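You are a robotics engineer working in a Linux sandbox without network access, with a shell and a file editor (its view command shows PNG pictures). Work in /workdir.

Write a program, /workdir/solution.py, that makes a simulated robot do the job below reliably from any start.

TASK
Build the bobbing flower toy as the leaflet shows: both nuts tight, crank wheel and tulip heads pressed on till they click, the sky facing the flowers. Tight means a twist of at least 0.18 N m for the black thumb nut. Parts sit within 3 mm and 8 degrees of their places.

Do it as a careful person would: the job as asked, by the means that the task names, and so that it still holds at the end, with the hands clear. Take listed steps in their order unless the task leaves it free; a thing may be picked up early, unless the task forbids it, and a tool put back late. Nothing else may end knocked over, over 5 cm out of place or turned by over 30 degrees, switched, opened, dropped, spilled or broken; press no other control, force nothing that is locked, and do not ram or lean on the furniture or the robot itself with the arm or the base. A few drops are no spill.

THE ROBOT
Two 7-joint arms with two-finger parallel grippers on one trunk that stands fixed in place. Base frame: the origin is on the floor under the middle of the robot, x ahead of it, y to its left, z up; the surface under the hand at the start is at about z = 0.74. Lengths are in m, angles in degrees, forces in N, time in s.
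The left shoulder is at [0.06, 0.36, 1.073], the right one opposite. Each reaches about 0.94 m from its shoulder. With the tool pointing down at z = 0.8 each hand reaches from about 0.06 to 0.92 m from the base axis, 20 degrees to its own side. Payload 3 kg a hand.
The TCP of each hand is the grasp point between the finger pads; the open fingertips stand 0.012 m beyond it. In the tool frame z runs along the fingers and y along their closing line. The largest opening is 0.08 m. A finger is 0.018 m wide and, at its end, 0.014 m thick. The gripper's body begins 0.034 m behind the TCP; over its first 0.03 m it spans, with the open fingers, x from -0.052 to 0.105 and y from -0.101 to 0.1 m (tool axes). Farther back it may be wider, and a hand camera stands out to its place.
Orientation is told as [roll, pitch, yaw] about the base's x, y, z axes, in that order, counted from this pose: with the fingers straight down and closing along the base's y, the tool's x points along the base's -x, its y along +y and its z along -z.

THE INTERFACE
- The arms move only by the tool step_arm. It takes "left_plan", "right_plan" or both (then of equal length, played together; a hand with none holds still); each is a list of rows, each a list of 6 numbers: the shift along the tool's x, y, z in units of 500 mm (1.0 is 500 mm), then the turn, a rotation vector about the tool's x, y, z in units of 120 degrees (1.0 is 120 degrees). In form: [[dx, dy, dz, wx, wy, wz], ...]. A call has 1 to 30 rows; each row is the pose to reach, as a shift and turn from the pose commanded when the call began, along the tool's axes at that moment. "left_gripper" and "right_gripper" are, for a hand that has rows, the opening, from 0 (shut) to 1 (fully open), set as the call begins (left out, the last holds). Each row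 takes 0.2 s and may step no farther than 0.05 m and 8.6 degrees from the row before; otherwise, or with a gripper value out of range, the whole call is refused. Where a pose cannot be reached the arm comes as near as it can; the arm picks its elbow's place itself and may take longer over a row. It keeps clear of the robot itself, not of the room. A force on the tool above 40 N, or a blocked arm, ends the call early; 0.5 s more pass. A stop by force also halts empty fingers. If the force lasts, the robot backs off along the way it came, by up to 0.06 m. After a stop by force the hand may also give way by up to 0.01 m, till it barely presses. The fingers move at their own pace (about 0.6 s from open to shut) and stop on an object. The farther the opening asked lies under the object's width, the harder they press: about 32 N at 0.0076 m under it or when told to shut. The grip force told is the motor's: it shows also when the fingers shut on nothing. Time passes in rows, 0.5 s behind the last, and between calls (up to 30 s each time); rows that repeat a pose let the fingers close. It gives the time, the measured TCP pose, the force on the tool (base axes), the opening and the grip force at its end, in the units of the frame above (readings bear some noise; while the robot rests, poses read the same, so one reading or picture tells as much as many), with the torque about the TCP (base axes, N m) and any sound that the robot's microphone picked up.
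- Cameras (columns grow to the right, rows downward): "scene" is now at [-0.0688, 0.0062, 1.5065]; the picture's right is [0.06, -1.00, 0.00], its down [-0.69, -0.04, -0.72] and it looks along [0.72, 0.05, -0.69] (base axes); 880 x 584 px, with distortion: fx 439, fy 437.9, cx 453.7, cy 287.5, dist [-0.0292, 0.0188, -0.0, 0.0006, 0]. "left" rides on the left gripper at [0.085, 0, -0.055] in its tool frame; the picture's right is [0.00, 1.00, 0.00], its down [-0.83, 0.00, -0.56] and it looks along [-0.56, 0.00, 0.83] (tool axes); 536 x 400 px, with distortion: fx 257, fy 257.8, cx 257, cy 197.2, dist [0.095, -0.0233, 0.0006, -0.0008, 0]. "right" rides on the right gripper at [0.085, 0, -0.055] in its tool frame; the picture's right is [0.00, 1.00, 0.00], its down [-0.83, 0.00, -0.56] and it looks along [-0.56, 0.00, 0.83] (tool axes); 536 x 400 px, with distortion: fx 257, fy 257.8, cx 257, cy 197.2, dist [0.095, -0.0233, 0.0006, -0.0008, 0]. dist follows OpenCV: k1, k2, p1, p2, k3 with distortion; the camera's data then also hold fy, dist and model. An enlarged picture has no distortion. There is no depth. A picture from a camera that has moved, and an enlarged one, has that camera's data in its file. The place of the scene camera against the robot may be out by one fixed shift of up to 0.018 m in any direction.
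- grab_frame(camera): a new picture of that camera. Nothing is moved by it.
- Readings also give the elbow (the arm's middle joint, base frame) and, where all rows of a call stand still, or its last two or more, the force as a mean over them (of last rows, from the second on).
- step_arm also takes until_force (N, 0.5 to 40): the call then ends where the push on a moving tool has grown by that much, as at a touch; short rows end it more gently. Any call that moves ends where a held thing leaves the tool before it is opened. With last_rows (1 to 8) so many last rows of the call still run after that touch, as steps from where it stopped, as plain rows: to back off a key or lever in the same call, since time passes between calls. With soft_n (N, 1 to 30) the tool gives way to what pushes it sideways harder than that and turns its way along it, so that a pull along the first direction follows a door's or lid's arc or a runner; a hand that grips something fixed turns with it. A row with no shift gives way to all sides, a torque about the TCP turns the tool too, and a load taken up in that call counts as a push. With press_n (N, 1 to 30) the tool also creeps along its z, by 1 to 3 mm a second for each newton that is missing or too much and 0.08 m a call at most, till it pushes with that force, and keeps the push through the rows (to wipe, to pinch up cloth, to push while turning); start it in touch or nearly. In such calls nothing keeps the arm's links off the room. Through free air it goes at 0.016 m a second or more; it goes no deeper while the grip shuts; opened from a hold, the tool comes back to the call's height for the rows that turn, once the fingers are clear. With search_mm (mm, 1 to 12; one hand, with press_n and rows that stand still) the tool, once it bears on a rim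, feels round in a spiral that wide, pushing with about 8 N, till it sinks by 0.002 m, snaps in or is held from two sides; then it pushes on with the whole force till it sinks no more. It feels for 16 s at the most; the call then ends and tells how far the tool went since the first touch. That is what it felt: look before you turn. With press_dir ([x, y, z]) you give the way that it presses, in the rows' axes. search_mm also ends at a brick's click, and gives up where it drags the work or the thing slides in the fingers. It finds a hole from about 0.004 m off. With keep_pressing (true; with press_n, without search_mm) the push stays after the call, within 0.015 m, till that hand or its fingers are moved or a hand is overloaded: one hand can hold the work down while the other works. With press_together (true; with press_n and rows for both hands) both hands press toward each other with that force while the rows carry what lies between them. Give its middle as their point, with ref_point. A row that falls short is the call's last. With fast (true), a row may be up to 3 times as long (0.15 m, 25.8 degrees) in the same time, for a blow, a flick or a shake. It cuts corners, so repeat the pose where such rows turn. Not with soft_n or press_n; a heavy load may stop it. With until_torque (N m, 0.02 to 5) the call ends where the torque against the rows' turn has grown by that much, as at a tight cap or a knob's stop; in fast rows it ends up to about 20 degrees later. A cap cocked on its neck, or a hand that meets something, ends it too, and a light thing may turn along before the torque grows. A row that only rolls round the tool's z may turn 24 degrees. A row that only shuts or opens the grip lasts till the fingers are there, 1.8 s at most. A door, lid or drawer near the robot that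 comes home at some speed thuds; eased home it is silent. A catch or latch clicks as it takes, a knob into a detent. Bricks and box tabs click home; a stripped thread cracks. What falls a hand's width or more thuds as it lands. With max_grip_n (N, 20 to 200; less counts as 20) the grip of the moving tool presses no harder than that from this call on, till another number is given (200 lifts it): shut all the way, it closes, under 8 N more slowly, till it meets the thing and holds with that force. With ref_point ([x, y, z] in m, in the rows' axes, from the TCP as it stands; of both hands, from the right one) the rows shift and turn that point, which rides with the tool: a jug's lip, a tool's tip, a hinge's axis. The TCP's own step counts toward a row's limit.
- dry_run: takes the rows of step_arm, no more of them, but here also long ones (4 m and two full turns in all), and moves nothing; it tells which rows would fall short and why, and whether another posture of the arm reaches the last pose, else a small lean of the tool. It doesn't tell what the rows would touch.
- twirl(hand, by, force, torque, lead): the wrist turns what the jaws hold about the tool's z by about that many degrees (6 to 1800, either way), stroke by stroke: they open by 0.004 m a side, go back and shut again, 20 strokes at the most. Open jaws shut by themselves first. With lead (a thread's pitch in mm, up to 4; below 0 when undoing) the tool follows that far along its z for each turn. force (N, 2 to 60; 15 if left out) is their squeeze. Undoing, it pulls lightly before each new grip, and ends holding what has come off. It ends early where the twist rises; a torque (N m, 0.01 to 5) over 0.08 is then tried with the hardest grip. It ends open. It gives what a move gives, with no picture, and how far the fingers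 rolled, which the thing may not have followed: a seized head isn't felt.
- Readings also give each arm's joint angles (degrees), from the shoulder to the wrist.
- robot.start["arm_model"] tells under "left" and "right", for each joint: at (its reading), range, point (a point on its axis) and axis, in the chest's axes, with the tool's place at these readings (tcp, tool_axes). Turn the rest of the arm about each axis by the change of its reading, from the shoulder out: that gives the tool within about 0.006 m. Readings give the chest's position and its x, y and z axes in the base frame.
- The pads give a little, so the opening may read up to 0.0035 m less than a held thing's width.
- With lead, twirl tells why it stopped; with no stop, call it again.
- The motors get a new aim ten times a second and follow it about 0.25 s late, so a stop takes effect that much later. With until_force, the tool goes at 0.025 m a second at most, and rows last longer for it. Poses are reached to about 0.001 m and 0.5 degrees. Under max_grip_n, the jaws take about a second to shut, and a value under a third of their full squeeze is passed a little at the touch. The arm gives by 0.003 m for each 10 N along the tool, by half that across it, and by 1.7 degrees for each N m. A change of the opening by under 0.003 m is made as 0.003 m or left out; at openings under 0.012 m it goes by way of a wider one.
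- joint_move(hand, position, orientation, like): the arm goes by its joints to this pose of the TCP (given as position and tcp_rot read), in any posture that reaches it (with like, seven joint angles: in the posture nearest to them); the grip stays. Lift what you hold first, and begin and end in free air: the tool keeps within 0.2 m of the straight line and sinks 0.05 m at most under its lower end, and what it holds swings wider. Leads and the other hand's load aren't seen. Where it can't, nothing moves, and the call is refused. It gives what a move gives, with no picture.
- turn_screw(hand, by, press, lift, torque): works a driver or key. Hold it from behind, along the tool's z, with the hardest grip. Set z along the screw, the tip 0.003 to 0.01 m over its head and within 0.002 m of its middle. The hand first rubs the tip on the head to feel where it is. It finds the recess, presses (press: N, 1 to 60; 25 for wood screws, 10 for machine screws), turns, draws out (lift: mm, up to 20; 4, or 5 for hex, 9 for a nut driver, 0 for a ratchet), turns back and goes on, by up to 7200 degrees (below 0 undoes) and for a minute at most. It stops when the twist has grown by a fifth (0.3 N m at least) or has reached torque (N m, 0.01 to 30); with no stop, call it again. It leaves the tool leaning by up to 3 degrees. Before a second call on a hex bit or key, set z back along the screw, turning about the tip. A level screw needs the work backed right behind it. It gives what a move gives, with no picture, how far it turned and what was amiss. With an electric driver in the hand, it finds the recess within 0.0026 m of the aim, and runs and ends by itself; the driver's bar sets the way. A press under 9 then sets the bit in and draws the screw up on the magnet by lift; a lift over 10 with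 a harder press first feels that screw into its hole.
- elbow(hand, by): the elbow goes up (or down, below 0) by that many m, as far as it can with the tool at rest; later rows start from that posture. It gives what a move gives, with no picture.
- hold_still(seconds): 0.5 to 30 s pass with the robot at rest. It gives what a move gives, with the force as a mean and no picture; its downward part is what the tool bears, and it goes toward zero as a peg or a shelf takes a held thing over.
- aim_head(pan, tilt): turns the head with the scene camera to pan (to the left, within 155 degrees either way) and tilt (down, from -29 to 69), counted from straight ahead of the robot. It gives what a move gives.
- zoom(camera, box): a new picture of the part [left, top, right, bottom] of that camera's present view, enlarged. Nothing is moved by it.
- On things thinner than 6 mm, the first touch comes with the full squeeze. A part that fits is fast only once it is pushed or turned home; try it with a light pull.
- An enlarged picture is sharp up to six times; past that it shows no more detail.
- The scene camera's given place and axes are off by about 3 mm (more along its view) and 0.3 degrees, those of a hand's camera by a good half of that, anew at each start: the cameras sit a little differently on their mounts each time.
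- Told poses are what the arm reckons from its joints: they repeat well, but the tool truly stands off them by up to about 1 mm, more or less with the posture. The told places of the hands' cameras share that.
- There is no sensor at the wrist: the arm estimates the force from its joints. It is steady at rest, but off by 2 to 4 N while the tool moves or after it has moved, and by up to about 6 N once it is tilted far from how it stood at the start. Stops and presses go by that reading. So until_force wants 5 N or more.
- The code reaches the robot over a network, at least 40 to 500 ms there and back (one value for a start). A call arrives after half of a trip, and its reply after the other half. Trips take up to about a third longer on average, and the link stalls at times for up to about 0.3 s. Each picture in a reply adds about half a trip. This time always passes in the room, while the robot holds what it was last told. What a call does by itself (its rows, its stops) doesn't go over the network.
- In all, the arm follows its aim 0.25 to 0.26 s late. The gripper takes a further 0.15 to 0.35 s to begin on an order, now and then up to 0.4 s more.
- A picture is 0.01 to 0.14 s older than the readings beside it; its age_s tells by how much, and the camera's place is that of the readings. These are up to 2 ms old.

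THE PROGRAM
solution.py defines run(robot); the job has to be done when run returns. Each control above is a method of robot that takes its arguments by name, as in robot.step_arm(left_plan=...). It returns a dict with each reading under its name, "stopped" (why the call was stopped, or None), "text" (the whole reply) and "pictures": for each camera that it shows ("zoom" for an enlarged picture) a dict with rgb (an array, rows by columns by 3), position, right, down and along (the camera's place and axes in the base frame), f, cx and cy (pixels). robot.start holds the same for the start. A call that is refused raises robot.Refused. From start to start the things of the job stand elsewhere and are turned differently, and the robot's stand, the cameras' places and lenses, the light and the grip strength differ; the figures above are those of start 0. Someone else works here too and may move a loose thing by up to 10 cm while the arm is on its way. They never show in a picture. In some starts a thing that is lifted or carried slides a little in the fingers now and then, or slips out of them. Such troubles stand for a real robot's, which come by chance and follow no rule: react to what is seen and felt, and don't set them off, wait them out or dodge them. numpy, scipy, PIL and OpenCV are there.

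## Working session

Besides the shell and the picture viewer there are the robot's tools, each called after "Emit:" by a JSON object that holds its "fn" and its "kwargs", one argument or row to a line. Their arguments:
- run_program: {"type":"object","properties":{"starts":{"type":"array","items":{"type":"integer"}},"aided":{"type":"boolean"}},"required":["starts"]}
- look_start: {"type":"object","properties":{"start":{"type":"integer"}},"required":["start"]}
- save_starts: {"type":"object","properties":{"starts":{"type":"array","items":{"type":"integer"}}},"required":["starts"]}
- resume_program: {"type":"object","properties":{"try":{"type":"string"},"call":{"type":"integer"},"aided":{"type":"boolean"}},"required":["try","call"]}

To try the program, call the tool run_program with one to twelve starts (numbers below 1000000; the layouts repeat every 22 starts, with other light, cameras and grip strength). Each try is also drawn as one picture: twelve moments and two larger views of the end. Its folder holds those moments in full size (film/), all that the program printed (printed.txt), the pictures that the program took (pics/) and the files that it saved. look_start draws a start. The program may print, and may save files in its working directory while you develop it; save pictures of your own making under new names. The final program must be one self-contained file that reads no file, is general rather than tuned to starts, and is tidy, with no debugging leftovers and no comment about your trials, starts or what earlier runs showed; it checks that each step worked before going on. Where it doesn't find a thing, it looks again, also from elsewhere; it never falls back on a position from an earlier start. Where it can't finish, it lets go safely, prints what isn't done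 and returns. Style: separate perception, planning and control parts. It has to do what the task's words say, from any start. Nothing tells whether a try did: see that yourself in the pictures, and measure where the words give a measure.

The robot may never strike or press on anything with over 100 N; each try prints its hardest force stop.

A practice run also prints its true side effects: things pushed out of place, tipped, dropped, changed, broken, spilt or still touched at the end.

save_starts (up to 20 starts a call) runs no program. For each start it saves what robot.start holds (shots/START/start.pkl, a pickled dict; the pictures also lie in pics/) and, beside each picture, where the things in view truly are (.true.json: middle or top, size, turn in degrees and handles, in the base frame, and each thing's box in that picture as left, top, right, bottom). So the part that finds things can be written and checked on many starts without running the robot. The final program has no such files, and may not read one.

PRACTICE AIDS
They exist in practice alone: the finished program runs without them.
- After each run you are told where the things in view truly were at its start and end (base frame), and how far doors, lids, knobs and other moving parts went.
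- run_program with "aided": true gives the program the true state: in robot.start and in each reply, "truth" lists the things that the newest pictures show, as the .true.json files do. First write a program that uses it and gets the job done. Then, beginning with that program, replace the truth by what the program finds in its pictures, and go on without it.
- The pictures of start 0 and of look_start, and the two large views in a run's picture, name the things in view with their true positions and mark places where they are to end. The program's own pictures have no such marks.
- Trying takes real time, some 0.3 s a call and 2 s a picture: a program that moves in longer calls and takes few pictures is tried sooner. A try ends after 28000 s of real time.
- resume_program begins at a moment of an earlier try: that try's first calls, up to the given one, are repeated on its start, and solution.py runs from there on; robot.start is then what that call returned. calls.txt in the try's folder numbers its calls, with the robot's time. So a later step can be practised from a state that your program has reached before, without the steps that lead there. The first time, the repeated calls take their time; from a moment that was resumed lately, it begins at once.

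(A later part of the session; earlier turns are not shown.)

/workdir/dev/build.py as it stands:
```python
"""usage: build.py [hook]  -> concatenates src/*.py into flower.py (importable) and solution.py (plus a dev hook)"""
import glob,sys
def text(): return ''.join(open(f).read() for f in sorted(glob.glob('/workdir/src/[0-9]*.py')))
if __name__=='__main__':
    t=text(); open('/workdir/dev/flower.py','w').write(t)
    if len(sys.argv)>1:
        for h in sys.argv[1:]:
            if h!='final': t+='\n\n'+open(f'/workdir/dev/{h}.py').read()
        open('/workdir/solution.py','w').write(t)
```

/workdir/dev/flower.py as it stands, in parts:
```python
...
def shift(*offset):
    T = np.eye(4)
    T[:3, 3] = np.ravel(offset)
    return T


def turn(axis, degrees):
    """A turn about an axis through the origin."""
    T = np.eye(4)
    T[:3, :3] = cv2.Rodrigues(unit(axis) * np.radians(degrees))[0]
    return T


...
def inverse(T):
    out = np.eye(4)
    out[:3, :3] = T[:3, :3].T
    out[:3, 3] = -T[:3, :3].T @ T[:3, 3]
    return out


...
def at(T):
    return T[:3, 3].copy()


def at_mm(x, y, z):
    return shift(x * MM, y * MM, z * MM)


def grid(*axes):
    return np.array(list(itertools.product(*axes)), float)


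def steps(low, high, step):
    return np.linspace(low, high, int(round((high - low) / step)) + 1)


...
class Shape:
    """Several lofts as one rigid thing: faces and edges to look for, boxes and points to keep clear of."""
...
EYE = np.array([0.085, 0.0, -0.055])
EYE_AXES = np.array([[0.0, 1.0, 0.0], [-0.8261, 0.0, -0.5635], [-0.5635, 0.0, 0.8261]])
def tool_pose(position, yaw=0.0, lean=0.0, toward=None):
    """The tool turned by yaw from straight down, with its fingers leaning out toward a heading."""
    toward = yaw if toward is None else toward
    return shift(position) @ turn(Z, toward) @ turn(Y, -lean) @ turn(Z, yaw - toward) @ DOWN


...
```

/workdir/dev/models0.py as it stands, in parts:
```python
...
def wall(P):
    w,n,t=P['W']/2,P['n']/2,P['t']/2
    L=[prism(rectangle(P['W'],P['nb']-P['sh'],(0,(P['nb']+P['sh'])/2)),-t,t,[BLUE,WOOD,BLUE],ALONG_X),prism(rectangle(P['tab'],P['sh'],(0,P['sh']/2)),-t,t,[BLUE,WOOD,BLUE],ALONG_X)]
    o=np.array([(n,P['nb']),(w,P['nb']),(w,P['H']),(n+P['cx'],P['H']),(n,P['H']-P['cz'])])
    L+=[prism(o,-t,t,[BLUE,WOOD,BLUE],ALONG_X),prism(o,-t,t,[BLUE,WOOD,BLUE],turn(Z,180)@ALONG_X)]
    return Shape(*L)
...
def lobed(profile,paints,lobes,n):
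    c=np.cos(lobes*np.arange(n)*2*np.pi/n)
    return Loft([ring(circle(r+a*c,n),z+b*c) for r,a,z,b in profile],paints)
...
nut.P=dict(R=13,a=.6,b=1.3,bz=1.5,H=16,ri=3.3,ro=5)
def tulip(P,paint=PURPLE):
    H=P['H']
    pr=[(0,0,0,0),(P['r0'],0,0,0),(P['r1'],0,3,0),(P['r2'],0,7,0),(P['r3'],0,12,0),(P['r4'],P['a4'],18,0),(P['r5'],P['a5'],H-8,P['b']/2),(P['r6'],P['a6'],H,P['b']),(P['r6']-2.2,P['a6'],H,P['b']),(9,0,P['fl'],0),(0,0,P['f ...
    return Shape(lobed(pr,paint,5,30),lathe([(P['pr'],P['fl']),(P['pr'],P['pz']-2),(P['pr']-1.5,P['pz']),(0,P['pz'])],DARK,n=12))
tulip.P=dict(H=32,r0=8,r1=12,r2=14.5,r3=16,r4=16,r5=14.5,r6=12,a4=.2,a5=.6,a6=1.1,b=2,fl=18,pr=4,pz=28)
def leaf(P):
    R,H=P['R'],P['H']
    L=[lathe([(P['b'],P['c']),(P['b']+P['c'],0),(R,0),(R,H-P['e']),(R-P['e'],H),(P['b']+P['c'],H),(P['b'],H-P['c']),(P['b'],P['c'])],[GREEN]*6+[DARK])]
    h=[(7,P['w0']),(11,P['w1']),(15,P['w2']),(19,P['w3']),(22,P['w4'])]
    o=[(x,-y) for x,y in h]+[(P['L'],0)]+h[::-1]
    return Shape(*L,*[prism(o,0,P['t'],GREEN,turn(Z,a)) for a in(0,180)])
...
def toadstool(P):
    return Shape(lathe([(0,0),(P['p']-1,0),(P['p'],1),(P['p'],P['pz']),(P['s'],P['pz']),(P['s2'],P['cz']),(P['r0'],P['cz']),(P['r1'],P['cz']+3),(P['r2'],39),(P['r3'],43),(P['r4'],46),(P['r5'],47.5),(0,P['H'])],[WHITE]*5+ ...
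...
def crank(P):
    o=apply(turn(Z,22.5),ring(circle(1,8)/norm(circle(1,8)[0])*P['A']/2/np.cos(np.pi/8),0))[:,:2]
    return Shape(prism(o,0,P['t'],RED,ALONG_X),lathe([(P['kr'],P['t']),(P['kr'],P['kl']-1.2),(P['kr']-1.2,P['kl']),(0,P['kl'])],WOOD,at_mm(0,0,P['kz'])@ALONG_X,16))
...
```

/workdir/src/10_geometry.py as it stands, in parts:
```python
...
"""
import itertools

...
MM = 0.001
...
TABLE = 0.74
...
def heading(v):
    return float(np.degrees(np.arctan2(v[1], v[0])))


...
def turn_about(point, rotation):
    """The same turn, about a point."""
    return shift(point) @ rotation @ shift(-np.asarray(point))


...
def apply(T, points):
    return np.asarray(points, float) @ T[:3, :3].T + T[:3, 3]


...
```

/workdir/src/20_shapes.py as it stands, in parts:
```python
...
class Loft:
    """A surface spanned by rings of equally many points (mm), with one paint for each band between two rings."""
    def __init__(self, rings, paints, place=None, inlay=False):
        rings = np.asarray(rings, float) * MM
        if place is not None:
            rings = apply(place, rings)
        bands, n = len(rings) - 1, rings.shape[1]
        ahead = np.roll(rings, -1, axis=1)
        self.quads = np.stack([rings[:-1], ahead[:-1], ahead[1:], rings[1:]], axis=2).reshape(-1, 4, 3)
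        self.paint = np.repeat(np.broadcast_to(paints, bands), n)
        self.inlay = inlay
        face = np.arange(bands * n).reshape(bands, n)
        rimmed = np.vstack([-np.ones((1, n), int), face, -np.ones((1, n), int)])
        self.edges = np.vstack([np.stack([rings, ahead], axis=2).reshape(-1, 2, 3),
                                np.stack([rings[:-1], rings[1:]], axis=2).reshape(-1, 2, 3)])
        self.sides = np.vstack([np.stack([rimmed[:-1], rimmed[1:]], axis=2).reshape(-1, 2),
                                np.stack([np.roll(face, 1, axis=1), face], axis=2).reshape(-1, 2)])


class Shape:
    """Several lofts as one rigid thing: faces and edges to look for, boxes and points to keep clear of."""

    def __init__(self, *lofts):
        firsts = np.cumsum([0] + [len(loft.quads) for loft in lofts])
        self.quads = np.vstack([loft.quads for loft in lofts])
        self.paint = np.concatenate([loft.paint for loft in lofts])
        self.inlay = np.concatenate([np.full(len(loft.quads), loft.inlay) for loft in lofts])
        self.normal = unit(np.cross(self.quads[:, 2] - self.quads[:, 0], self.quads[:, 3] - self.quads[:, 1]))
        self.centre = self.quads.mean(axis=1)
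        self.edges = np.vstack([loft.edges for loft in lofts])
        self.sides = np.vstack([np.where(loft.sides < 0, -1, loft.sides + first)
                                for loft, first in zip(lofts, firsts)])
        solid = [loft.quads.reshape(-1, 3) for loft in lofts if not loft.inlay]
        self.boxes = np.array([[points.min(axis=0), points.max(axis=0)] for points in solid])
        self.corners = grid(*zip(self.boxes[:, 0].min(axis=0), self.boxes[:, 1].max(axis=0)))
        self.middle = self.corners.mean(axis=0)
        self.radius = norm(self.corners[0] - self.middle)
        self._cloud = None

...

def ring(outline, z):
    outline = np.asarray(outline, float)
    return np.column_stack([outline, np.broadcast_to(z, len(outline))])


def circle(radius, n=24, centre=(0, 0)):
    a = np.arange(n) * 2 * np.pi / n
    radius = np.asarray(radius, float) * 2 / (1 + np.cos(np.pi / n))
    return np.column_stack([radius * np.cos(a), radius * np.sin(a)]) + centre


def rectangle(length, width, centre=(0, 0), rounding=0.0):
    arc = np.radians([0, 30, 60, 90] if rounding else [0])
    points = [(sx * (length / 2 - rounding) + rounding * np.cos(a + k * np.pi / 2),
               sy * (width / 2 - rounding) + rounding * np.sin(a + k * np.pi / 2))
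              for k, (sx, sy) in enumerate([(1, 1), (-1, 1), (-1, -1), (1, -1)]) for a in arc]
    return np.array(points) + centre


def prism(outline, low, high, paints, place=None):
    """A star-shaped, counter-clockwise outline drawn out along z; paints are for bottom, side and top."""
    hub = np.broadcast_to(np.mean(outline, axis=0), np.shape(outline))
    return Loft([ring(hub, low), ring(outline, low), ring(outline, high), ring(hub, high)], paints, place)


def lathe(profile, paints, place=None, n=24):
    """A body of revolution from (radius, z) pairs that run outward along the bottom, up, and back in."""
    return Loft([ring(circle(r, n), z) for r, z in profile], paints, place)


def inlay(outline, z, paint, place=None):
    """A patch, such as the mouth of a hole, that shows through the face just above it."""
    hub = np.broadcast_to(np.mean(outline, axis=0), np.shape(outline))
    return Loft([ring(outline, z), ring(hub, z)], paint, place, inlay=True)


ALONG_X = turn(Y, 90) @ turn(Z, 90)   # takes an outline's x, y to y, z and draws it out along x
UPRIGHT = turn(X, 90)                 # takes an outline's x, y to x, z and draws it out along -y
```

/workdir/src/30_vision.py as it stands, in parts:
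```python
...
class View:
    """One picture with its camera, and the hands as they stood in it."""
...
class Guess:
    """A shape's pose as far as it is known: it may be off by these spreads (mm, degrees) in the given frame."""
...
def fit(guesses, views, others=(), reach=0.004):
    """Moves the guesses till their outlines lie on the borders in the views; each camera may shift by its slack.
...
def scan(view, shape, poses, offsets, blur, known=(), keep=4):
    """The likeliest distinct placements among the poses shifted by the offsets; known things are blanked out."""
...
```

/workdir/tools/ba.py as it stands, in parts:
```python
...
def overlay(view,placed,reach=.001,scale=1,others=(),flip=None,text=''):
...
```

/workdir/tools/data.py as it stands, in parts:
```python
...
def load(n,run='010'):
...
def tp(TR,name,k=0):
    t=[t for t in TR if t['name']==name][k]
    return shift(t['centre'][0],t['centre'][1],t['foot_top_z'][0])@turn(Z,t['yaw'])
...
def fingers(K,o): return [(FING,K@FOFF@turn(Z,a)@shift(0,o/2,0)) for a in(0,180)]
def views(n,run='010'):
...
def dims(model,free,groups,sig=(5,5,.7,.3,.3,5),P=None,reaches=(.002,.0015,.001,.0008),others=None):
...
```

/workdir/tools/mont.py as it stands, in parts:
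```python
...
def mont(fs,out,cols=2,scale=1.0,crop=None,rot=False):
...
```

View /workdir/pics/a.png

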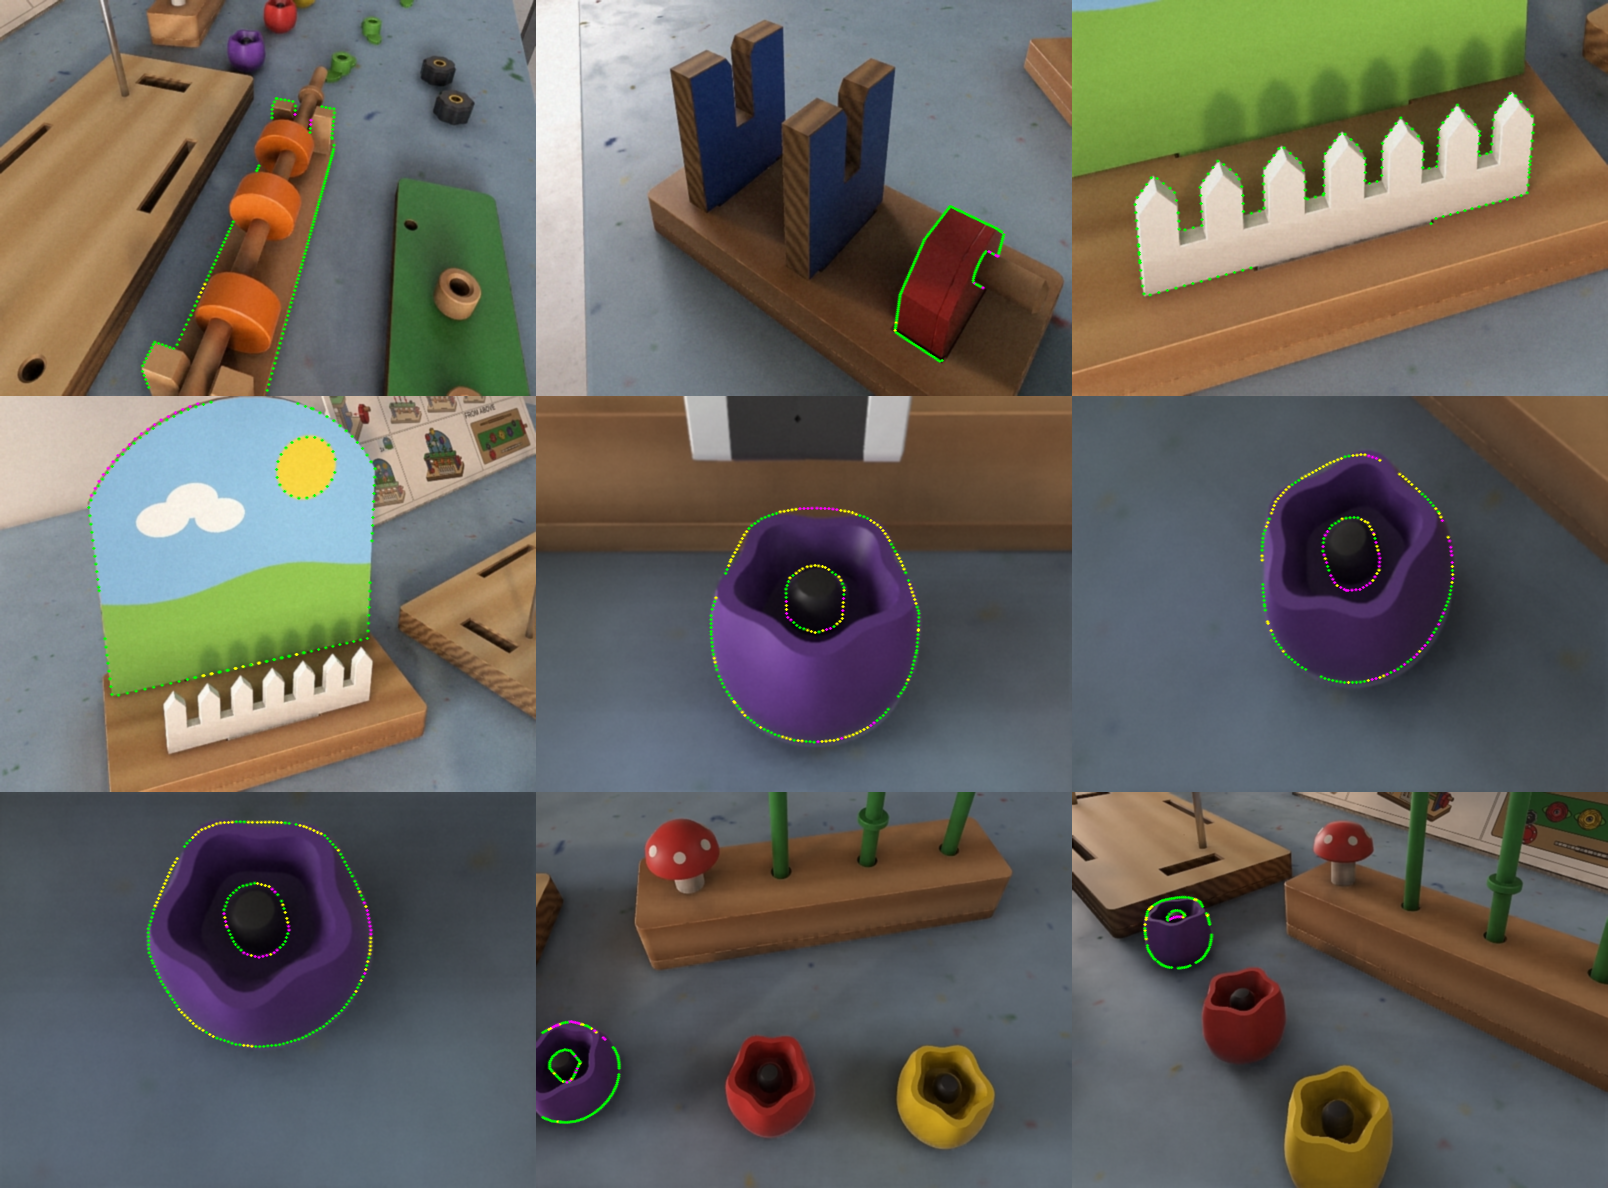

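```bash
cd /workdir && python - <<'EOF'
s=open('/workdir/dev/models0.py').read()
a=s.index('def tulip'); b=s.index('def leaf')
s=s[:a]+'''def tulip(P,paint=PURPLE):
    H=P['H']
    pr=[(0,0,0,0),(P['r0'],0,0,0),(P['r1'],0,3,0),(P['r2'],0,7,0),(P['r3'],P['a3'],12,0),(P['r4'],P['a4'],18,0),(P['r5'],P['a5'],25,0),(P['r6'],P['a6'],H,P['b']),(P['r6']-2.2,P['a6'],H,P['b']),(9,0,18,0),(0,0,18,0)]
    return Shape(lobed(pr,[paint]*8+[PLAIN]*2,5,40))
tulip.P=dict(H=31.5,r0=9,r1=13,r2=15.4,r3=16.6,r4=16.5,r5=15.3,r6=13,a3=.1,a4=.45,a5=.75,a6=1.1,b=-1.2)
'''+s[b:]
open('/workdir/dev/models0.py','w').write(s)
EOF
cat > /tmp/t7.py <<'EOF'
import sys; sys.path.insert(0,'/workdir/tools')
from data import *
import pickle
D={n:views(n) for n in (1,5,8)}
tag=lambda n,t:[v for v in D[n][0] if v.tag==t]
out=[]
G=[(tag(n,'base')[::2],tp(D[n][1],'crank toy base')) for n in D]
P,Ts,ims=dims(m.base,['H','L','W','c'],G,sig=(2,2,.3,.1,.1,1),reaches=(.002,.001)); print([T[2,3] for T in Ts])
W=m.wall(m.wall.P)
R=[at_mm(0,0,-8)@tp(D[n][1],'blue side wall',1) for n in D]
P,Ts,ims=dims(m.block,['L','W','x','H'],[(tag(n,'wall'),r) for n,r in zip(D,R)],P=dict(L=172,W=76,x=0,y=0,r=4,H=21),sig=(.5,.5,.3,.1,.1,.3),reaches=(.003,.002,.001),others=[[(W,r@at_mm(0,0,8)),(W,r@at_mm(-58,0,8))] for r in R])
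V0,_,mt=views(0,'011')
def inhand(sh,v,h,L,sp):
    K=v.tools[h]; g=Guess(sh,K@L,K,sp); fit([g],[v],(),.005); return g.pose
L=inverse(tool_pose([0,0,0],-90))@turn(Z,-90)@at_mm(-9,0,-6)
G=[]
for i in(21,22,23,24,25,26):
    v=V0[i]; v.hands=fingers(v.tools['left'],.0476); G.append(([v],inhand(m.crank(dict(m.crank.P,t=18,kl=40)),v,'left',L,(4,2,4,2,3,2))))
P,Ts,ims=dims(m.crank,['A','t','kr','kl','kz'],G,P=dict(m.crank.P,t=18,kl=40),sig=(1,.5,1,1,1,1)); out+=[ims[0],ims[3]]
L=inverse(tool_pose([0,0,0],0,35))@at_mm(0,0,-36)
G=[]
for i in(17,18,19):
    v=V0[i]; v.hands=fingers(v.tools['right'],.0325); G.append(([v],inhand(m.toadstool(dict(m.toadstool.P,s=7,s2=7,pz=14,cz=30)),v,'right',turn(Y,0)@L,(3,2,3,2,2,2))))
P,Ts,ims=dims(m.toadstool,['p','pz','s','s2','cz','r0','r1','r2','r3','r4'],G,P=dict(m.toadstool.P,s=7,s2=7,pz=14,cz=30),sig=(1,1,1,2,2,.1)); out+=[ims[0]]
S5=pickle.load(open('/workdir/runs/005_start0/shots.pkl','rb'))
vs=[V0[9]]
for i in(55,62):
    s=S5[i]; p,Rm=s['pose']; v=View(s,'right',V0[9].palette,np.zeros(3),.001,[]); v.origin=p+Rm@(EYE+mt['right']); v.axes=EYE_AXES@Rm.T; vs.append(v)
sh=m.tulip(m.tulip.P)
def best(vs,T,sh):
    gs=[Guess(sh,T@turn(Z,y),shift(at(T)),(5,5,.3,.1,.1,15)) for y in(0,24,48)]
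    for g in gs: fit([g],vs,(),.004)
    return max(gs,key=lambda g:g.support).pose
T=best(vs,shift(.809,-.167,.74),sh); G=[([v],T) for v in vs]
for n in D:
    V=tag(n,'tulips')+tag(n,'stems'); T=scan(V[0],sh,[shift(.79,-.23,.74)],grid(steps(-.07,.04,.003),steps(-.14,.14,.003),[0]),.003,keep=1)[0][1]
    G.append((V,best(V,T,sh)))
P,Ts,ims=dims(m.tulip,list(m.tulip.P),G,sig=(1,1,.3,.1,.1,10),reaches=(.002,.002,.001,.001,.001)); out+=ims[:3]
mont(out,'/workdir/pics/a.png',3)
EOF
rm -f pics/a.png; time python /tmp/t7.py
```

```text
n 6841 median |r| 0.48 {'H': 20.05, 'L': 289.46, 'W': 131.48, 'c': 1.09}
[np.float64(0.7406030178577715), np.float64(0.7400758846503424), np.float64(0.7410676958104728)]
n 2448 median |r| 0.27 {'L': 169.45, 'W': 75.68, 'x': 0.94, 'H': 22.33}
n 1854 median |r| 0.28 {'A': 48.23, 't': 17.42, 'kr': 5.78, 'kl': 39.21, 'kz': 14.3}
n 479 median |r| 0.37 {'p': 4.15, 'pz': 14.91, 's': 7.02, 's2': 7.05, 'cz': 31.48, 'r0': 15.62, 'r1': 16.72, 'r2': 15.91, 'r3': 12.74, 'r4': 10.22}
n 1403 median |r| 0.44 {'H': 30.85, 'r0': 9.39, 'r1': 12.59, 'r2': 15.1, 'r3': 16.63, 'r4': 16.68, 'r5': 15.77, 'r6': 13.91, 'a3': 0.23, 'a4': 0.48, 'a5': 1.02, 'a6': 1.43, 'b': -0.04}
real	0m46.916s
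user	0m45.812s
sys	0m0.891s
```

View /workdir/pics/a.png

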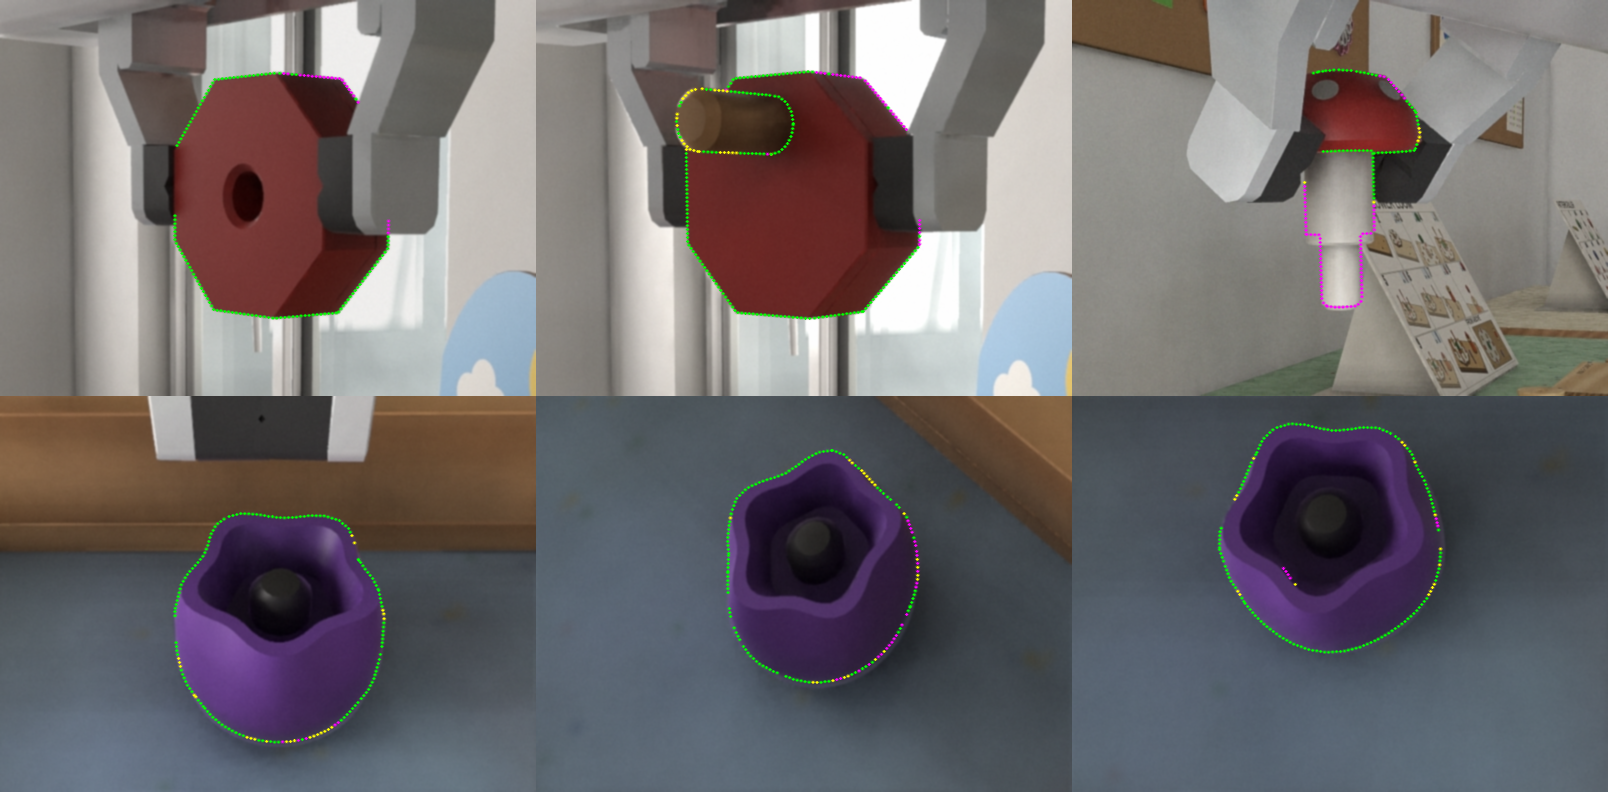

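```bash
cd /workdir
python - <<'EOF'
s=open('/workdir/src/20_shapes.py').read()
s=s.replace('''                                np.stack([np.roll(face, 1, axis=1), face], axis=2).reshape(-1, 2)])

''','''                                np.stack([np.roll(face, 1, axis=1), face], axis=2).reshape(-1, 2)])

    def moved(self, T):
        twin = copy.copy(self)
        twin.quads, twin.edges = apply(T, self.quads), apply(T, self.edges)
        return twin

''')
s=s.replace('''    def __init__(self, *lofts):
        firsts''','''    def __init__(self, *lofts):
        self.lofts = lofts
        firsts''')
s=s.replace('''def ring(outline, z):''','''def joined(placed):
    return Shape(*[loft.moved(T) for shape, T in placed for loft in shape.lofts])


def ring(outline, z):''')
s=s.replace('''def inlay(outline''','''def lobed(profile, paints, lobes):
    """A body of revolution from (radius, depth of its lobes, z) triples."""
    wave = np.cos(np.arange(6 * lobes) * np.pi / 3)
    return Loft([ring(circle(r + depth * wave, len(wave)), z) for r, depth, z in profile], paints)


def inlay(outline''')
s+='''SIDES = (-1, 1)
HALF_TURN = turn(Z, 180)


def base_shape():
    mouths = [rectangle(12.5, 40.8, (115 * side, 0)) for side in SIDES]
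    mouths += [rectangle(60.8, 6.7, (30, -50)), rectangle(90.8, 6.7, (0, 52)), circle(4.15, 12, (-85, -48))]
    studs = [lathe([(3, 20), (3, 85), (3, 115.5), (1.8, 117), (0, 117)], [PLAIN, WHITE, WHITE, WHITE],
                   at_mm(92 * side, 20 * side, 0), 12) for side in SIDES]
    return Shape(prism(rectangle(289.6, 131.6, rounding=5), 0, 20, WOOD), *studs,
                 *[inlay(mouth, 19.1, DARK) for mouth in mouths])


def wall_shape():
    prong = np.array([(5.8, 47), (27.6, 47), (27.6, 85.6), (9.2, 85.6), (5.8, 80)])
    outlines = [rectangle(55.2, 32.6, (0, 30.7)), rectangle(39.2, 14, (0, 7.4)), prong, prong[::-1] * (-1, 1)]
    return Shape(*[prism(outline, -6, 6, [BLUE, WOOD, BLUE], ALONG_X) for outline in outlines])


def camshaft_shape():
    shaft = lathe([(0, -126.5), (4, -126.5), (5, -125.5), (5, 139.5), (4, 140.5), (0, 140.5)], WOOD, ALONG_X, 16)
    collars = [lathe([(0, -2.1), (8.7, -2.1), (8.7, 2.1), (0, 2.1)], WOOD, at_mm(105.6 * side, 0, 0) @ ALONG_X, 16)
               for side in SIDES]
    cams = [lathe([(0, -8.1), (16.1, -8.1), (16.9, -7.3), (16.9, 7.3), (16.1, 8.1), (0, 8.1)], ORANGE,
                  turn(X, -120 * k) @ at_mm(52 * k, 0, 5) @ ALONG_X) for k in (-1, 0, 1)]
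    return Shape(shaft, *collars, *cams)


def deck_shape():
    bushes = [lathe([(9, 12), (9, 25.3), (8.2, 26.1), (6, 26.1), (4.2, 24.3), (4.2, 12), (0, 12)],
                    [WOOD] * 4 + [DARK] * 2, at_mm(52 * k, 0, 0), 20) for k in (-1, 0, 1)]
    holes = [inlay(circle(3.3, 12, (92 * side, 20 * side)), 12, DARK) for side in SIDES]
    return Shape(prism(rectangle(255.6, 55.7, rounding=4.7), 0, 12, [WOOD, WOOD, GREEN]), *bushes, *holes)


def nut_shape():
    return Shape(lobed([(3.3, 0, 0), (4.9, 0, 0), (11.5, 0.7, 0), (13.1, 0.7, 1.5), (13.1, 0.7, 14.5), (11.5, 0.7, 16),
                        (4.9, 0, 16), (3.3, 0, 16), (3.3, 0, 0)], [YELLOW] + [DARK] * 5 + [YELLOW, PLAIN], 8))


def crank_shape():
    corners = np.radians(22.5 + 45 * np.arange(8))
    return Shape(prism(26.05 * np.column_stack([np.cos(corners), np.sin(corners)]), 0, 17.5, RED, ALONG_X),
                 lathe([(5.8, 17.5), (5.8, 38), (4.6, 39.2), (0, 39.2)], WOOD, at_mm(0, 0, 14.3) @ ALONG_X, 16))


def stem_shape(length):
    return Shape(lathe([(0, 0), (2.9, 0), (3.85, 1), (3.85, length - 0.7), (2.9, length + 0.3), (0, length + 0.3)],
                       GREEN, n=16),
                 lathe([(0, -3), (7.25, -3), (7.25, 0), (0, 0)], GREEN, at_mm(0, 0, length - 44), 16))


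def leaf_shape():
    edge = [(7, 5.6), (11, 6.9), (15, 7), (19, 5.6), (22, 3.3)]
    blade = [(x, -y) for x, y in edge] + [(24.2, 0)] + edge[::-1]
    hub = lathe([(4.3, 0), (8.9, 0), (8.9, 14.3), (8.2, 15), (4.3, 15), (4.3, 0)], [GREEN] * 4 + [PLAIN])
    return Shape(hub, prism(blade, 0, 3.5, GREEN), prism(blade, 0, 3.5, GREEN, HALF_TURN))


def tulip_shape(paint):
    return Shape(lobed([(0, 0, 0), (9.4, 0, 0), (12.6, 0, 3), (15.1, 0, 7), (16.6, 0.2, 12), (16.7, 0.5, 18),
                        (15.8, 1, 25), (13.9, 1.4, 30.9), (11.7, 1.4, 30.9), (9, 0, 18), (0, 0, 18)],
                       [paint] * 8 + [PLAIN] * 2, 5))


def toadstool_shape():
    return Shape(lathe([(0, 0), (3, 0), (4, 1), (4, 14), (7.05, 14), (7.05, 31), (0, 31)], WHITE, n=16),
                 lathe([(0, 31), (15.6, 31), (17, 33.5), (16, 39), (12.7, 43), (9.8, 46), (4, 47.6), (0, 48)], RED))


def fence_shape():
    picket = np.array([(-6, 20), (6, 20), (6, 44.5), (0, 52.5), (-6, 44.5)])
    outlines = [rectangle(132, 14.2, (0, 21.1)), rectangle(60, 14, (0, 7))] + [picket + (20 * k, 0) for k in range(-3, 4)]
    return Shape(*[prism(outline, -3, 3, WHITE, UPRIGHT) for outline in outlines])


def sky_shape():
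    a = np.linspace(1.08, -1.08, 15)
    arch = np.vstack([[(-94.7, 90), (94.7, 90)], np.column_stack([107.4 * np.sin(a), 98.2 + 107.7 * np.cos(a)])])
    panels = [(arch, AZURE), (rectangle(189.4, 30, (0, 75)), PLAIN), (rectangle(189.4, 46, (0, 37)), GREEN),
              (rectangle(90, 14, (0, 7)), GREEN)]
    return Shape(*[prism(outline, -3, 3, [WOOD, WOOD, paint], UPRIGHT) for outline, paint in panels],
                 inlay(circle(21.1, 24, (43.7, 155)), 3, YELLOW, UPRIGHT))


def block_shape(length, width, height, centre=(0, 0)):
    return Shape(prism(rectangle(length, width, centre, 4), 0, height, WOOD))


def cradle_shape():
    posts = [prism(rectangle(10, 14, (82 * u, 13 * v)), 0, 41, WOOD) for u in SIDES for v in SIDES]
    return Shape(prism(rectangle(188.5, 43, rounding=3), 0, 9, WOOD), *posts)


def finger_shape():
    """One finger as its own camera sees it, with its pad's face at y = 0."""
    def block(upper, lower, paint):
        rings = [ring([(x - 0.45, near), (x - 0.45, far), (-x - 0.45, far), (-x - 0.45, near)], z)
                 for z, near, far, x in (upper, lower)]
        return Loft([rings[0] * 0 + rings[0].mean(axis=0), *rings, rings[1] * 0 + rings[1].mean(axis=0)], paint)

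    return Shape(block((-5.25, -0.3, 3, 9.15), (9.6, -0.3, 3, 9), PLAIN),
                 block((-5.25, 3, 9.43, 9.15), (9.6, 3, 9.45, 9), DARK),
                 block((-5.25, 9.43, 14.44, 9.15), (9.6, 9.45, 14.3, 9), WHITE),
                 block((-26, 16, 26, 10.5), (-5.25, 8.4, 15.4, 9.45), PLAIN))


# The hand behind its fingers, as boxes in the tool frame: x from, to, y from, to, z from, to.
HAND_BOXES = MM * np.array([(-20, 20, -101, 101, -64, -34), (-24, 24, -104, 104, -112, -64),
                            (-53, -20, -17, 17, -82, -44), (74, 109, -13, 13, -84, -49), (24, 80, -7, 7, -100, -70),
                            (-46, 46, -46, 46, -250, -108), (0, 75, -92, 92, -152, -113)]
                           ).reshape(-1, 3, 2).transpose(0, 2, 1)
FINGER_BOXES = MM * np.array([(-9, 9, 0, 14.5, -5, 12), (-9.5, 9.5, 8, 19, -12, -5), (-10, 10, 10, 23, -18, -12),
                              (-10.5, 10.5, 10, 26.5, -30, -18), (-10.5, 10.5, 0, 26.5, -34, -30)]
                             ).reshape(-1, 3, 2).transpose(0, 2, 1)
FINGER = finger_shape()
HAND = Shape(*[prism(rectangle(*(high - low)[:2], (high + low)[:2] / 2), low[2], high[2], PLAIN)
               for low, high in HAND_BOXES / MM])
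'''
open('/workdir/src/20_shapes.py','w').write(s)
s=open('/workdir/src/10_geometry.py').read().replace("import itertools","import copy\nimport itertools"); open('/workdir/src/10_geometry.py','w').write(s)
EOF
cat > src/25_things.py <<'EOF'


class Kind:
    """A sort of part.

    rests:  the ways it can lie on a table, each with the turn (degrees) after which it looks the same again.
    twins:  the motions that leave it as good as it was.
    holds:  where two fingers can take it: (point in mm, closing line, width in mm, cost)."""

    def __init__(self, name, shape, rests=((np.eye(4), 180),), twins=(np.eye(4),), holds=()):
        self.name, self.shape, self.twins, self.holds = name, shape, twins, holds
        self.rests = [(self.on_table(T), period) for T, period in rests]

    def on_table(self, T):
        points, middle = apply(T, self.shape.quads.reshape(-1, 3)), apply(T, self.shape.middle)
        return shift(-middle[0], -middle[1], TABLE - points[:, 2].min()) @ T


def spins(axis, step):
    return [turn(axis, angle) for angle in range(0, 360, step)]


def round_holds(heights, width, costs):
    return [((0, 0, z), T[:3, 0], width, cost) for z, cost in zip(heights, costs) for T in spins(Z, 15)[:12]]


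def stem_kind(name, length):
    return Kind(name, stem_shape(length), [(turn(Y, 90 + 190 / (length - 45)), 360), (turn(Y, 85.7), 360)], spins(Z, 15),
                round_holds([length - 10, length - 18, length - 27], 7.7, [0.5, 0.1, 0]))


def tulip_kind(name, paint):
    return Kind(name, tulip_shape(paint), [(STANDING, 72), (turn(X, 180), 72), (turn(Y, 75), 360), (turn(Y, 105), 360)],
                spins(Z, 15), round_holds([14, 18], 33.4, [0, 0.3]))


STANDING = np.eye(4)
BASE = Kind("base", base_shape(), [(STANDING, 360)],
            holds=[((92 * side, 20 * side, 85), T[:3, 0], 6, 0) for side in SIDES for T in spins(Z, 15)[:12]])
WALL = Kind("wall", wall_shape(), [(STANDING, 180), (turn(Y, 90), 360), (turn(X, 90), 360)], spins(Z, 180),
            [((0, 0, z), Y, 56, cost) for z, cost in ((58, 0), (66, 0.2), (74, 0.6), (40, 0.5))]
            + [((0, 18 * side, z), X, 12, cost) for side in SIDES for z, cost in ((60, 0.5), (68, 0.7), (74, 1))])
CAMSHAFT = Kind("camshaft", camshaft_shape(), [(turn(X, angle), 360) for angle in (0, 60, 120, 180, 240, 300)],
                spins(X, 15), [((x, 0, 0), T[:3, 1], 10, 0) for x in (-26, 26) for T in spins(X, 15)[:12]])
DECK = Kind("deck", deck_shape(), [(STANDING, 180), (turn(X, 90), 360)], spins(Z, 180),
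            [((x, 0, z), Y, 56, abs(x) / 40 + z / 10) for x in (-20, 0, 20) for z in (10, 12, 14)])
NUT = Kind("nut", nut_shape(), [(STANDING, 45), (turn(X, 90) @ turn(Z, 22.5), 180)],
           [T @ flip for T in spins(Z, 15) for flip in (STANDING, turn_about((0, 0, 8 * MM), turn(X, 180)))],
           round_holds([8, 10.5, 13, 15], 27, [0, 0.1, 0.6, 1.2]))
CRANK = Kind("crank wheel", crank_shape(),
             [(turn(X, angle), 360) for angle in (0, 90, 180, 270)] + [(turn(Y, -90), 360), (turn(Y, 60), 360)],
             spins(X, 45), [(apply(T, (x, 0, z)), T[:3, 1], 48, abs(z) / 10 + abs(x - 9) / 10)
                            for T in spins(X, 45)[:4] for x in (9, 13) for z in (-4, 0, 4)])
LEAF = Kind("leaf pair", leaf_shape(), [(STANDING, 180), (turn(X, 180), 180), (turn(X, 90), 360)], spins(Z, 180),
            round_holds([7.5, 10.5, 13, 15], 17.8, [0, 0.1, 0.6, 1.2]))
TOADSTOOL = Kind("toadstool", toadstool_shape(), [(turn(Y, 69), 360), (turn(Y, 150), 360), (STANDING, 1)], spins(Z, 15),
                 round_holds([34], 34, [0]) + round_holds([24], 14, [0]))
FENCE = Kind("fence", fence_shape(), [(turn(X, 90), 360), (STANDING, 180)], spins(Z, 180))
SKY = Kind("sky", sky_shape(), [(turn(X, 90), 360), (turn(X, -90), 360)])
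STEMS = [stem_kind("medium stem", 122), stem_kind("long stem", 146), stem_kind("short stem", 100)]
TULIPS = [tulip_kind("red tulip", RED), tulip_kind("yellow tulip", YELLOW), tulip_kind("purple tulip", PURPLE)]

# The holders that the kit comes in, and what stands where in them.
RACKS = [
    (Kind("cradle", cradle_shape(), [(STANDING, 360)]), [(CAMSHAFT, at_mm(0, 0, 32.8))]),
    (Kind("wall rack", block_shape(170, 76, 22), [(STANDING, 360)]),
     [(WALL, at_mm(-59, 0, 8)), (WALL, at_mm(-1, 0, 8)), (CRANK, at_mm(43.3, 0, 32))]),
    (Kind("sky rack", block_shape(200, 99.5, 22), [(STANDING, 360)]),
     [(FENCE, at_mm(0, -27.3, 8)), (SKY, at_mm(0, 28, 8) @ turn(X, -3.8))]),
    (Kind("stem rack", block_shape(190, 49.6, 34), [(STANDING, 360)]),
     [(TOADSTOOL, at_mm(-69, 0, 20)), (STEMS[1], at_mm(-23, 0, 8)), (STEMS[2], at_mm(23, 0, 8)),
      (STEMS[0], at_mm(69, 0, 8))]),
]
LOOSE = [DECK, *TULIPS, NUT, NUT, LEAF, LEAF, LEAF]


class Thing:
    """One thing on the table. It rides on its parent: a rack, the toy, a hand or nothing."""

    def __init__(self, kind, local=None, parent=None):
        self.kind, self.shape, self.local, self.parent = kind, kind.shape, local, parent

    @property
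    def known(self):
        return self.local is not None and (not isinstance(self.parent, Thing) or self.parent.known)

    @property
    def pose(self):
        return self.local if self.parent is None else self.parent.pose @ self.local

    @pose.setter
    def pose(self, T):
        self.local = T if self.parent is None else inverse(self.parent.pose) @ T

    @property
    def middle(self):
        return apply(self.pose, self.shape.middle)

    def attach(self, parent, pose=None):
        pose = self.pose if pose is None else pose
        self.parent = parent
        self.pose = pose

    def rides_on(self, other):
        return self is other or self.parent is other or (isinstance(self.parent, Thing) and self.parent.rides_on(other))
EOF
cat > src/35_world.py <<'EOF'


class World:
    """Where everything is believed to be."""

    def __init__(self):
        self.base = Thing(BASE)
        self.racks = [Thing(kind) for kind, _ in RACKS]
        racked = [Thing(kind, T, rack) for rack, (_, contents) in zip(self.racks, RACKS) for kind, T in contents]
        self.things = [self.base, *self.racks, *racked, *[Thing(kind) for kind in LOOSE]]

    def of_kind(self, kind):
        return [thing for thing in self.things if thing.kind is kind]

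    def placed(self, without=()):
        return [(thing.shape, thing.pose) for thing in self.things if thing.known and thing not in without]

    def group(self, root):
        """The root with all that rides on it."""
        return [thing for thing in self.things if thing.rides_on(root) and thing.local is not None]

    def group_shape(self, root):
        def within(thing):
            return np.eye(4) if thing is root else within(thing.parent) @ thing.local

        return joined([(thing.shape, within(thing)) for thing in self.group(root)])


FLAT = (15, 15, 0.6, 0.2, 0.2, 20)   # spreads of a thing that stands on the table
FREE = (15, 15, 8, 20, 20, 20)       # spreads of a thing that has fallen


def level(point):
    return shift(point)


def search(shape, rests, views, centre, half, known, spread=FLAT, yaws=None):
    """The best guess of a shape that rests in one of the given ways within half (x, y) of the centre."""
    step = float(np.clip(shape.radius / 8, 0.003, 0.005))
    step_turn = float(np.clip(np.degrees(2 * step / shape.radius), 4, 15))
    offsets = grid(steps(-half[0], half[0], step), steps(-half[1], half[1], step), [0])
    poses = [shift(centre[0], centre[1], 0) @ turn(Z, yaw) @ T for T, period in rests
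             for yaw in (np.arange(0, period, step_turn) if yaws is None else yaws)]
    guesses = []
    for score, T in scan(views[0], shape, poses, offsets, step, known):
        if score > 0.1 and (not guesses or score > 0.6 * guesses[0].score):
            guess = Guess(shape, T, level(apply(T, shape.middle)), spread)
            guess.score = score
            fit([guess], views, known, 1.5 * step)
            guesses.append(guess)
    return max(guesses, key=lambda guess: guess.support + guess.score, default=None)
EOF
python dev/build.py; cat > /tmp/t8.py <<'EOF'
import sys; sys.path.insert(0,'/workdir/tools')
from data import *
import time,pickle
out=[]; W={}
for n in (1,4,5,8,9,10):
    V,TR,mt=views(n); w=World(); v=V[0]; t=time.time(); v.slack=1e-4; msg=[]
    for th in [t for t in w.things if t.parent is None]:
        sh=w.group_shape(th) if th in w.racks else th.shape
        g=search(sh,th.kind.rests[:1],[v],(.75,.03),(.25,.48),w.placed())
        if g: th.pose=g.pose
        msg.append(f'{th.kind.name[:6]} {g.score:.2f}/{g.support:.2f}' if g else th.kind.name+' -')
        if th is w.base:
            hv=[x for x in V if x.tag=='base'][:2]
            g=search(sh,[(shift(0,0,.74),0)],hv,at(th.pose),(.025,.025),[],yaws=[heading(th.pose[:3,0])]); th.pose=g.pose
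            g=Guess(sh,th.pose,th.pose,[0]*6); v.slack=.015; gh=Guess(sh,th.pose,shift(at(th.pose)),(15,15,15,0,0,0))
            T=scan(v,sh,[th.pose],grid(steps(-.03,.03,.003),steps(-.03,.03,.003),[0]),.003,keep=1)[0][1]
            v.slack=1e-4; gh=Guess(sh,T,shift(at(T)),(15,15,8,0,0,1)); fit([gh],[v,V[2]],(),.005); c=at(th.pose)-at(gh.pose); msg.append(str(c*1000))
            for x in V[:4]: x.origin=x.origin+c
    print(n,round(time.time()-t,1),' | '.join(msg))
    out.append(overlay(v,w.placed(),.002,flip=False).crop((40,100,840,460))); W[n]=[t.pose if t.known else None for t in w.things]
pickle.dump(W,open('/tmp/W.pkl','wb'))
mont(out,'/workdir/pics/a.png',2)
EOF
rm -f pics/a.png; time python /tmp/t8.py
```

```text
1 52.7 base 0.25/0.25 | [ 1.15 14.29  2.11] | cradle 0.51/0.74 | wall r 0.38/0.61 | sky ra 0.45/0.57 | stem r 0.55/0.71 | deck 0.41/0.89 | red tu 0.82/0.85 | yellow 0.71/0.95 | purple 0.86/0.84 | nut 0.41/0.81 | nut 0.40/0.78 | leaf p 0.83/0.92 | leaf p 0.87/0.85 | leaf p 0.79/0.92
4 45.9 base 0.28/0.51 | [-1.75 -1.56  2.06] | cradle 0.43/0.71 | wall r 0.37/0.50 | sky ra 0.50/0.71 | stem r 0.59/0.66 | deck 0.43/0.87 | red tu 0.83/0.90 | yellow 0.72/1.00 | purple 0.82/0.96 | nut 0.43/0.83 | nut 0.41/0.81 | leaf p 0.83/0.91 | leaf p 0.84/0.84 | leaf p 0.83/0.83Traceback (most recent call last):
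  File "/tmp/t8.py", line 14, in <module>
    g=search(sh,[(shift(0,0,.74),0)],hv,at(th.pose),(.025,.025),[],yaws=[heading(th.pose[:3,0])]); th.pose=g.pose
                                                                                                           ^^^^^^
AttributeError: 'NoneType' object has no attribute 'pose'

real	1m52.969s
user	1m30.463s
sys	0m1.634s
```

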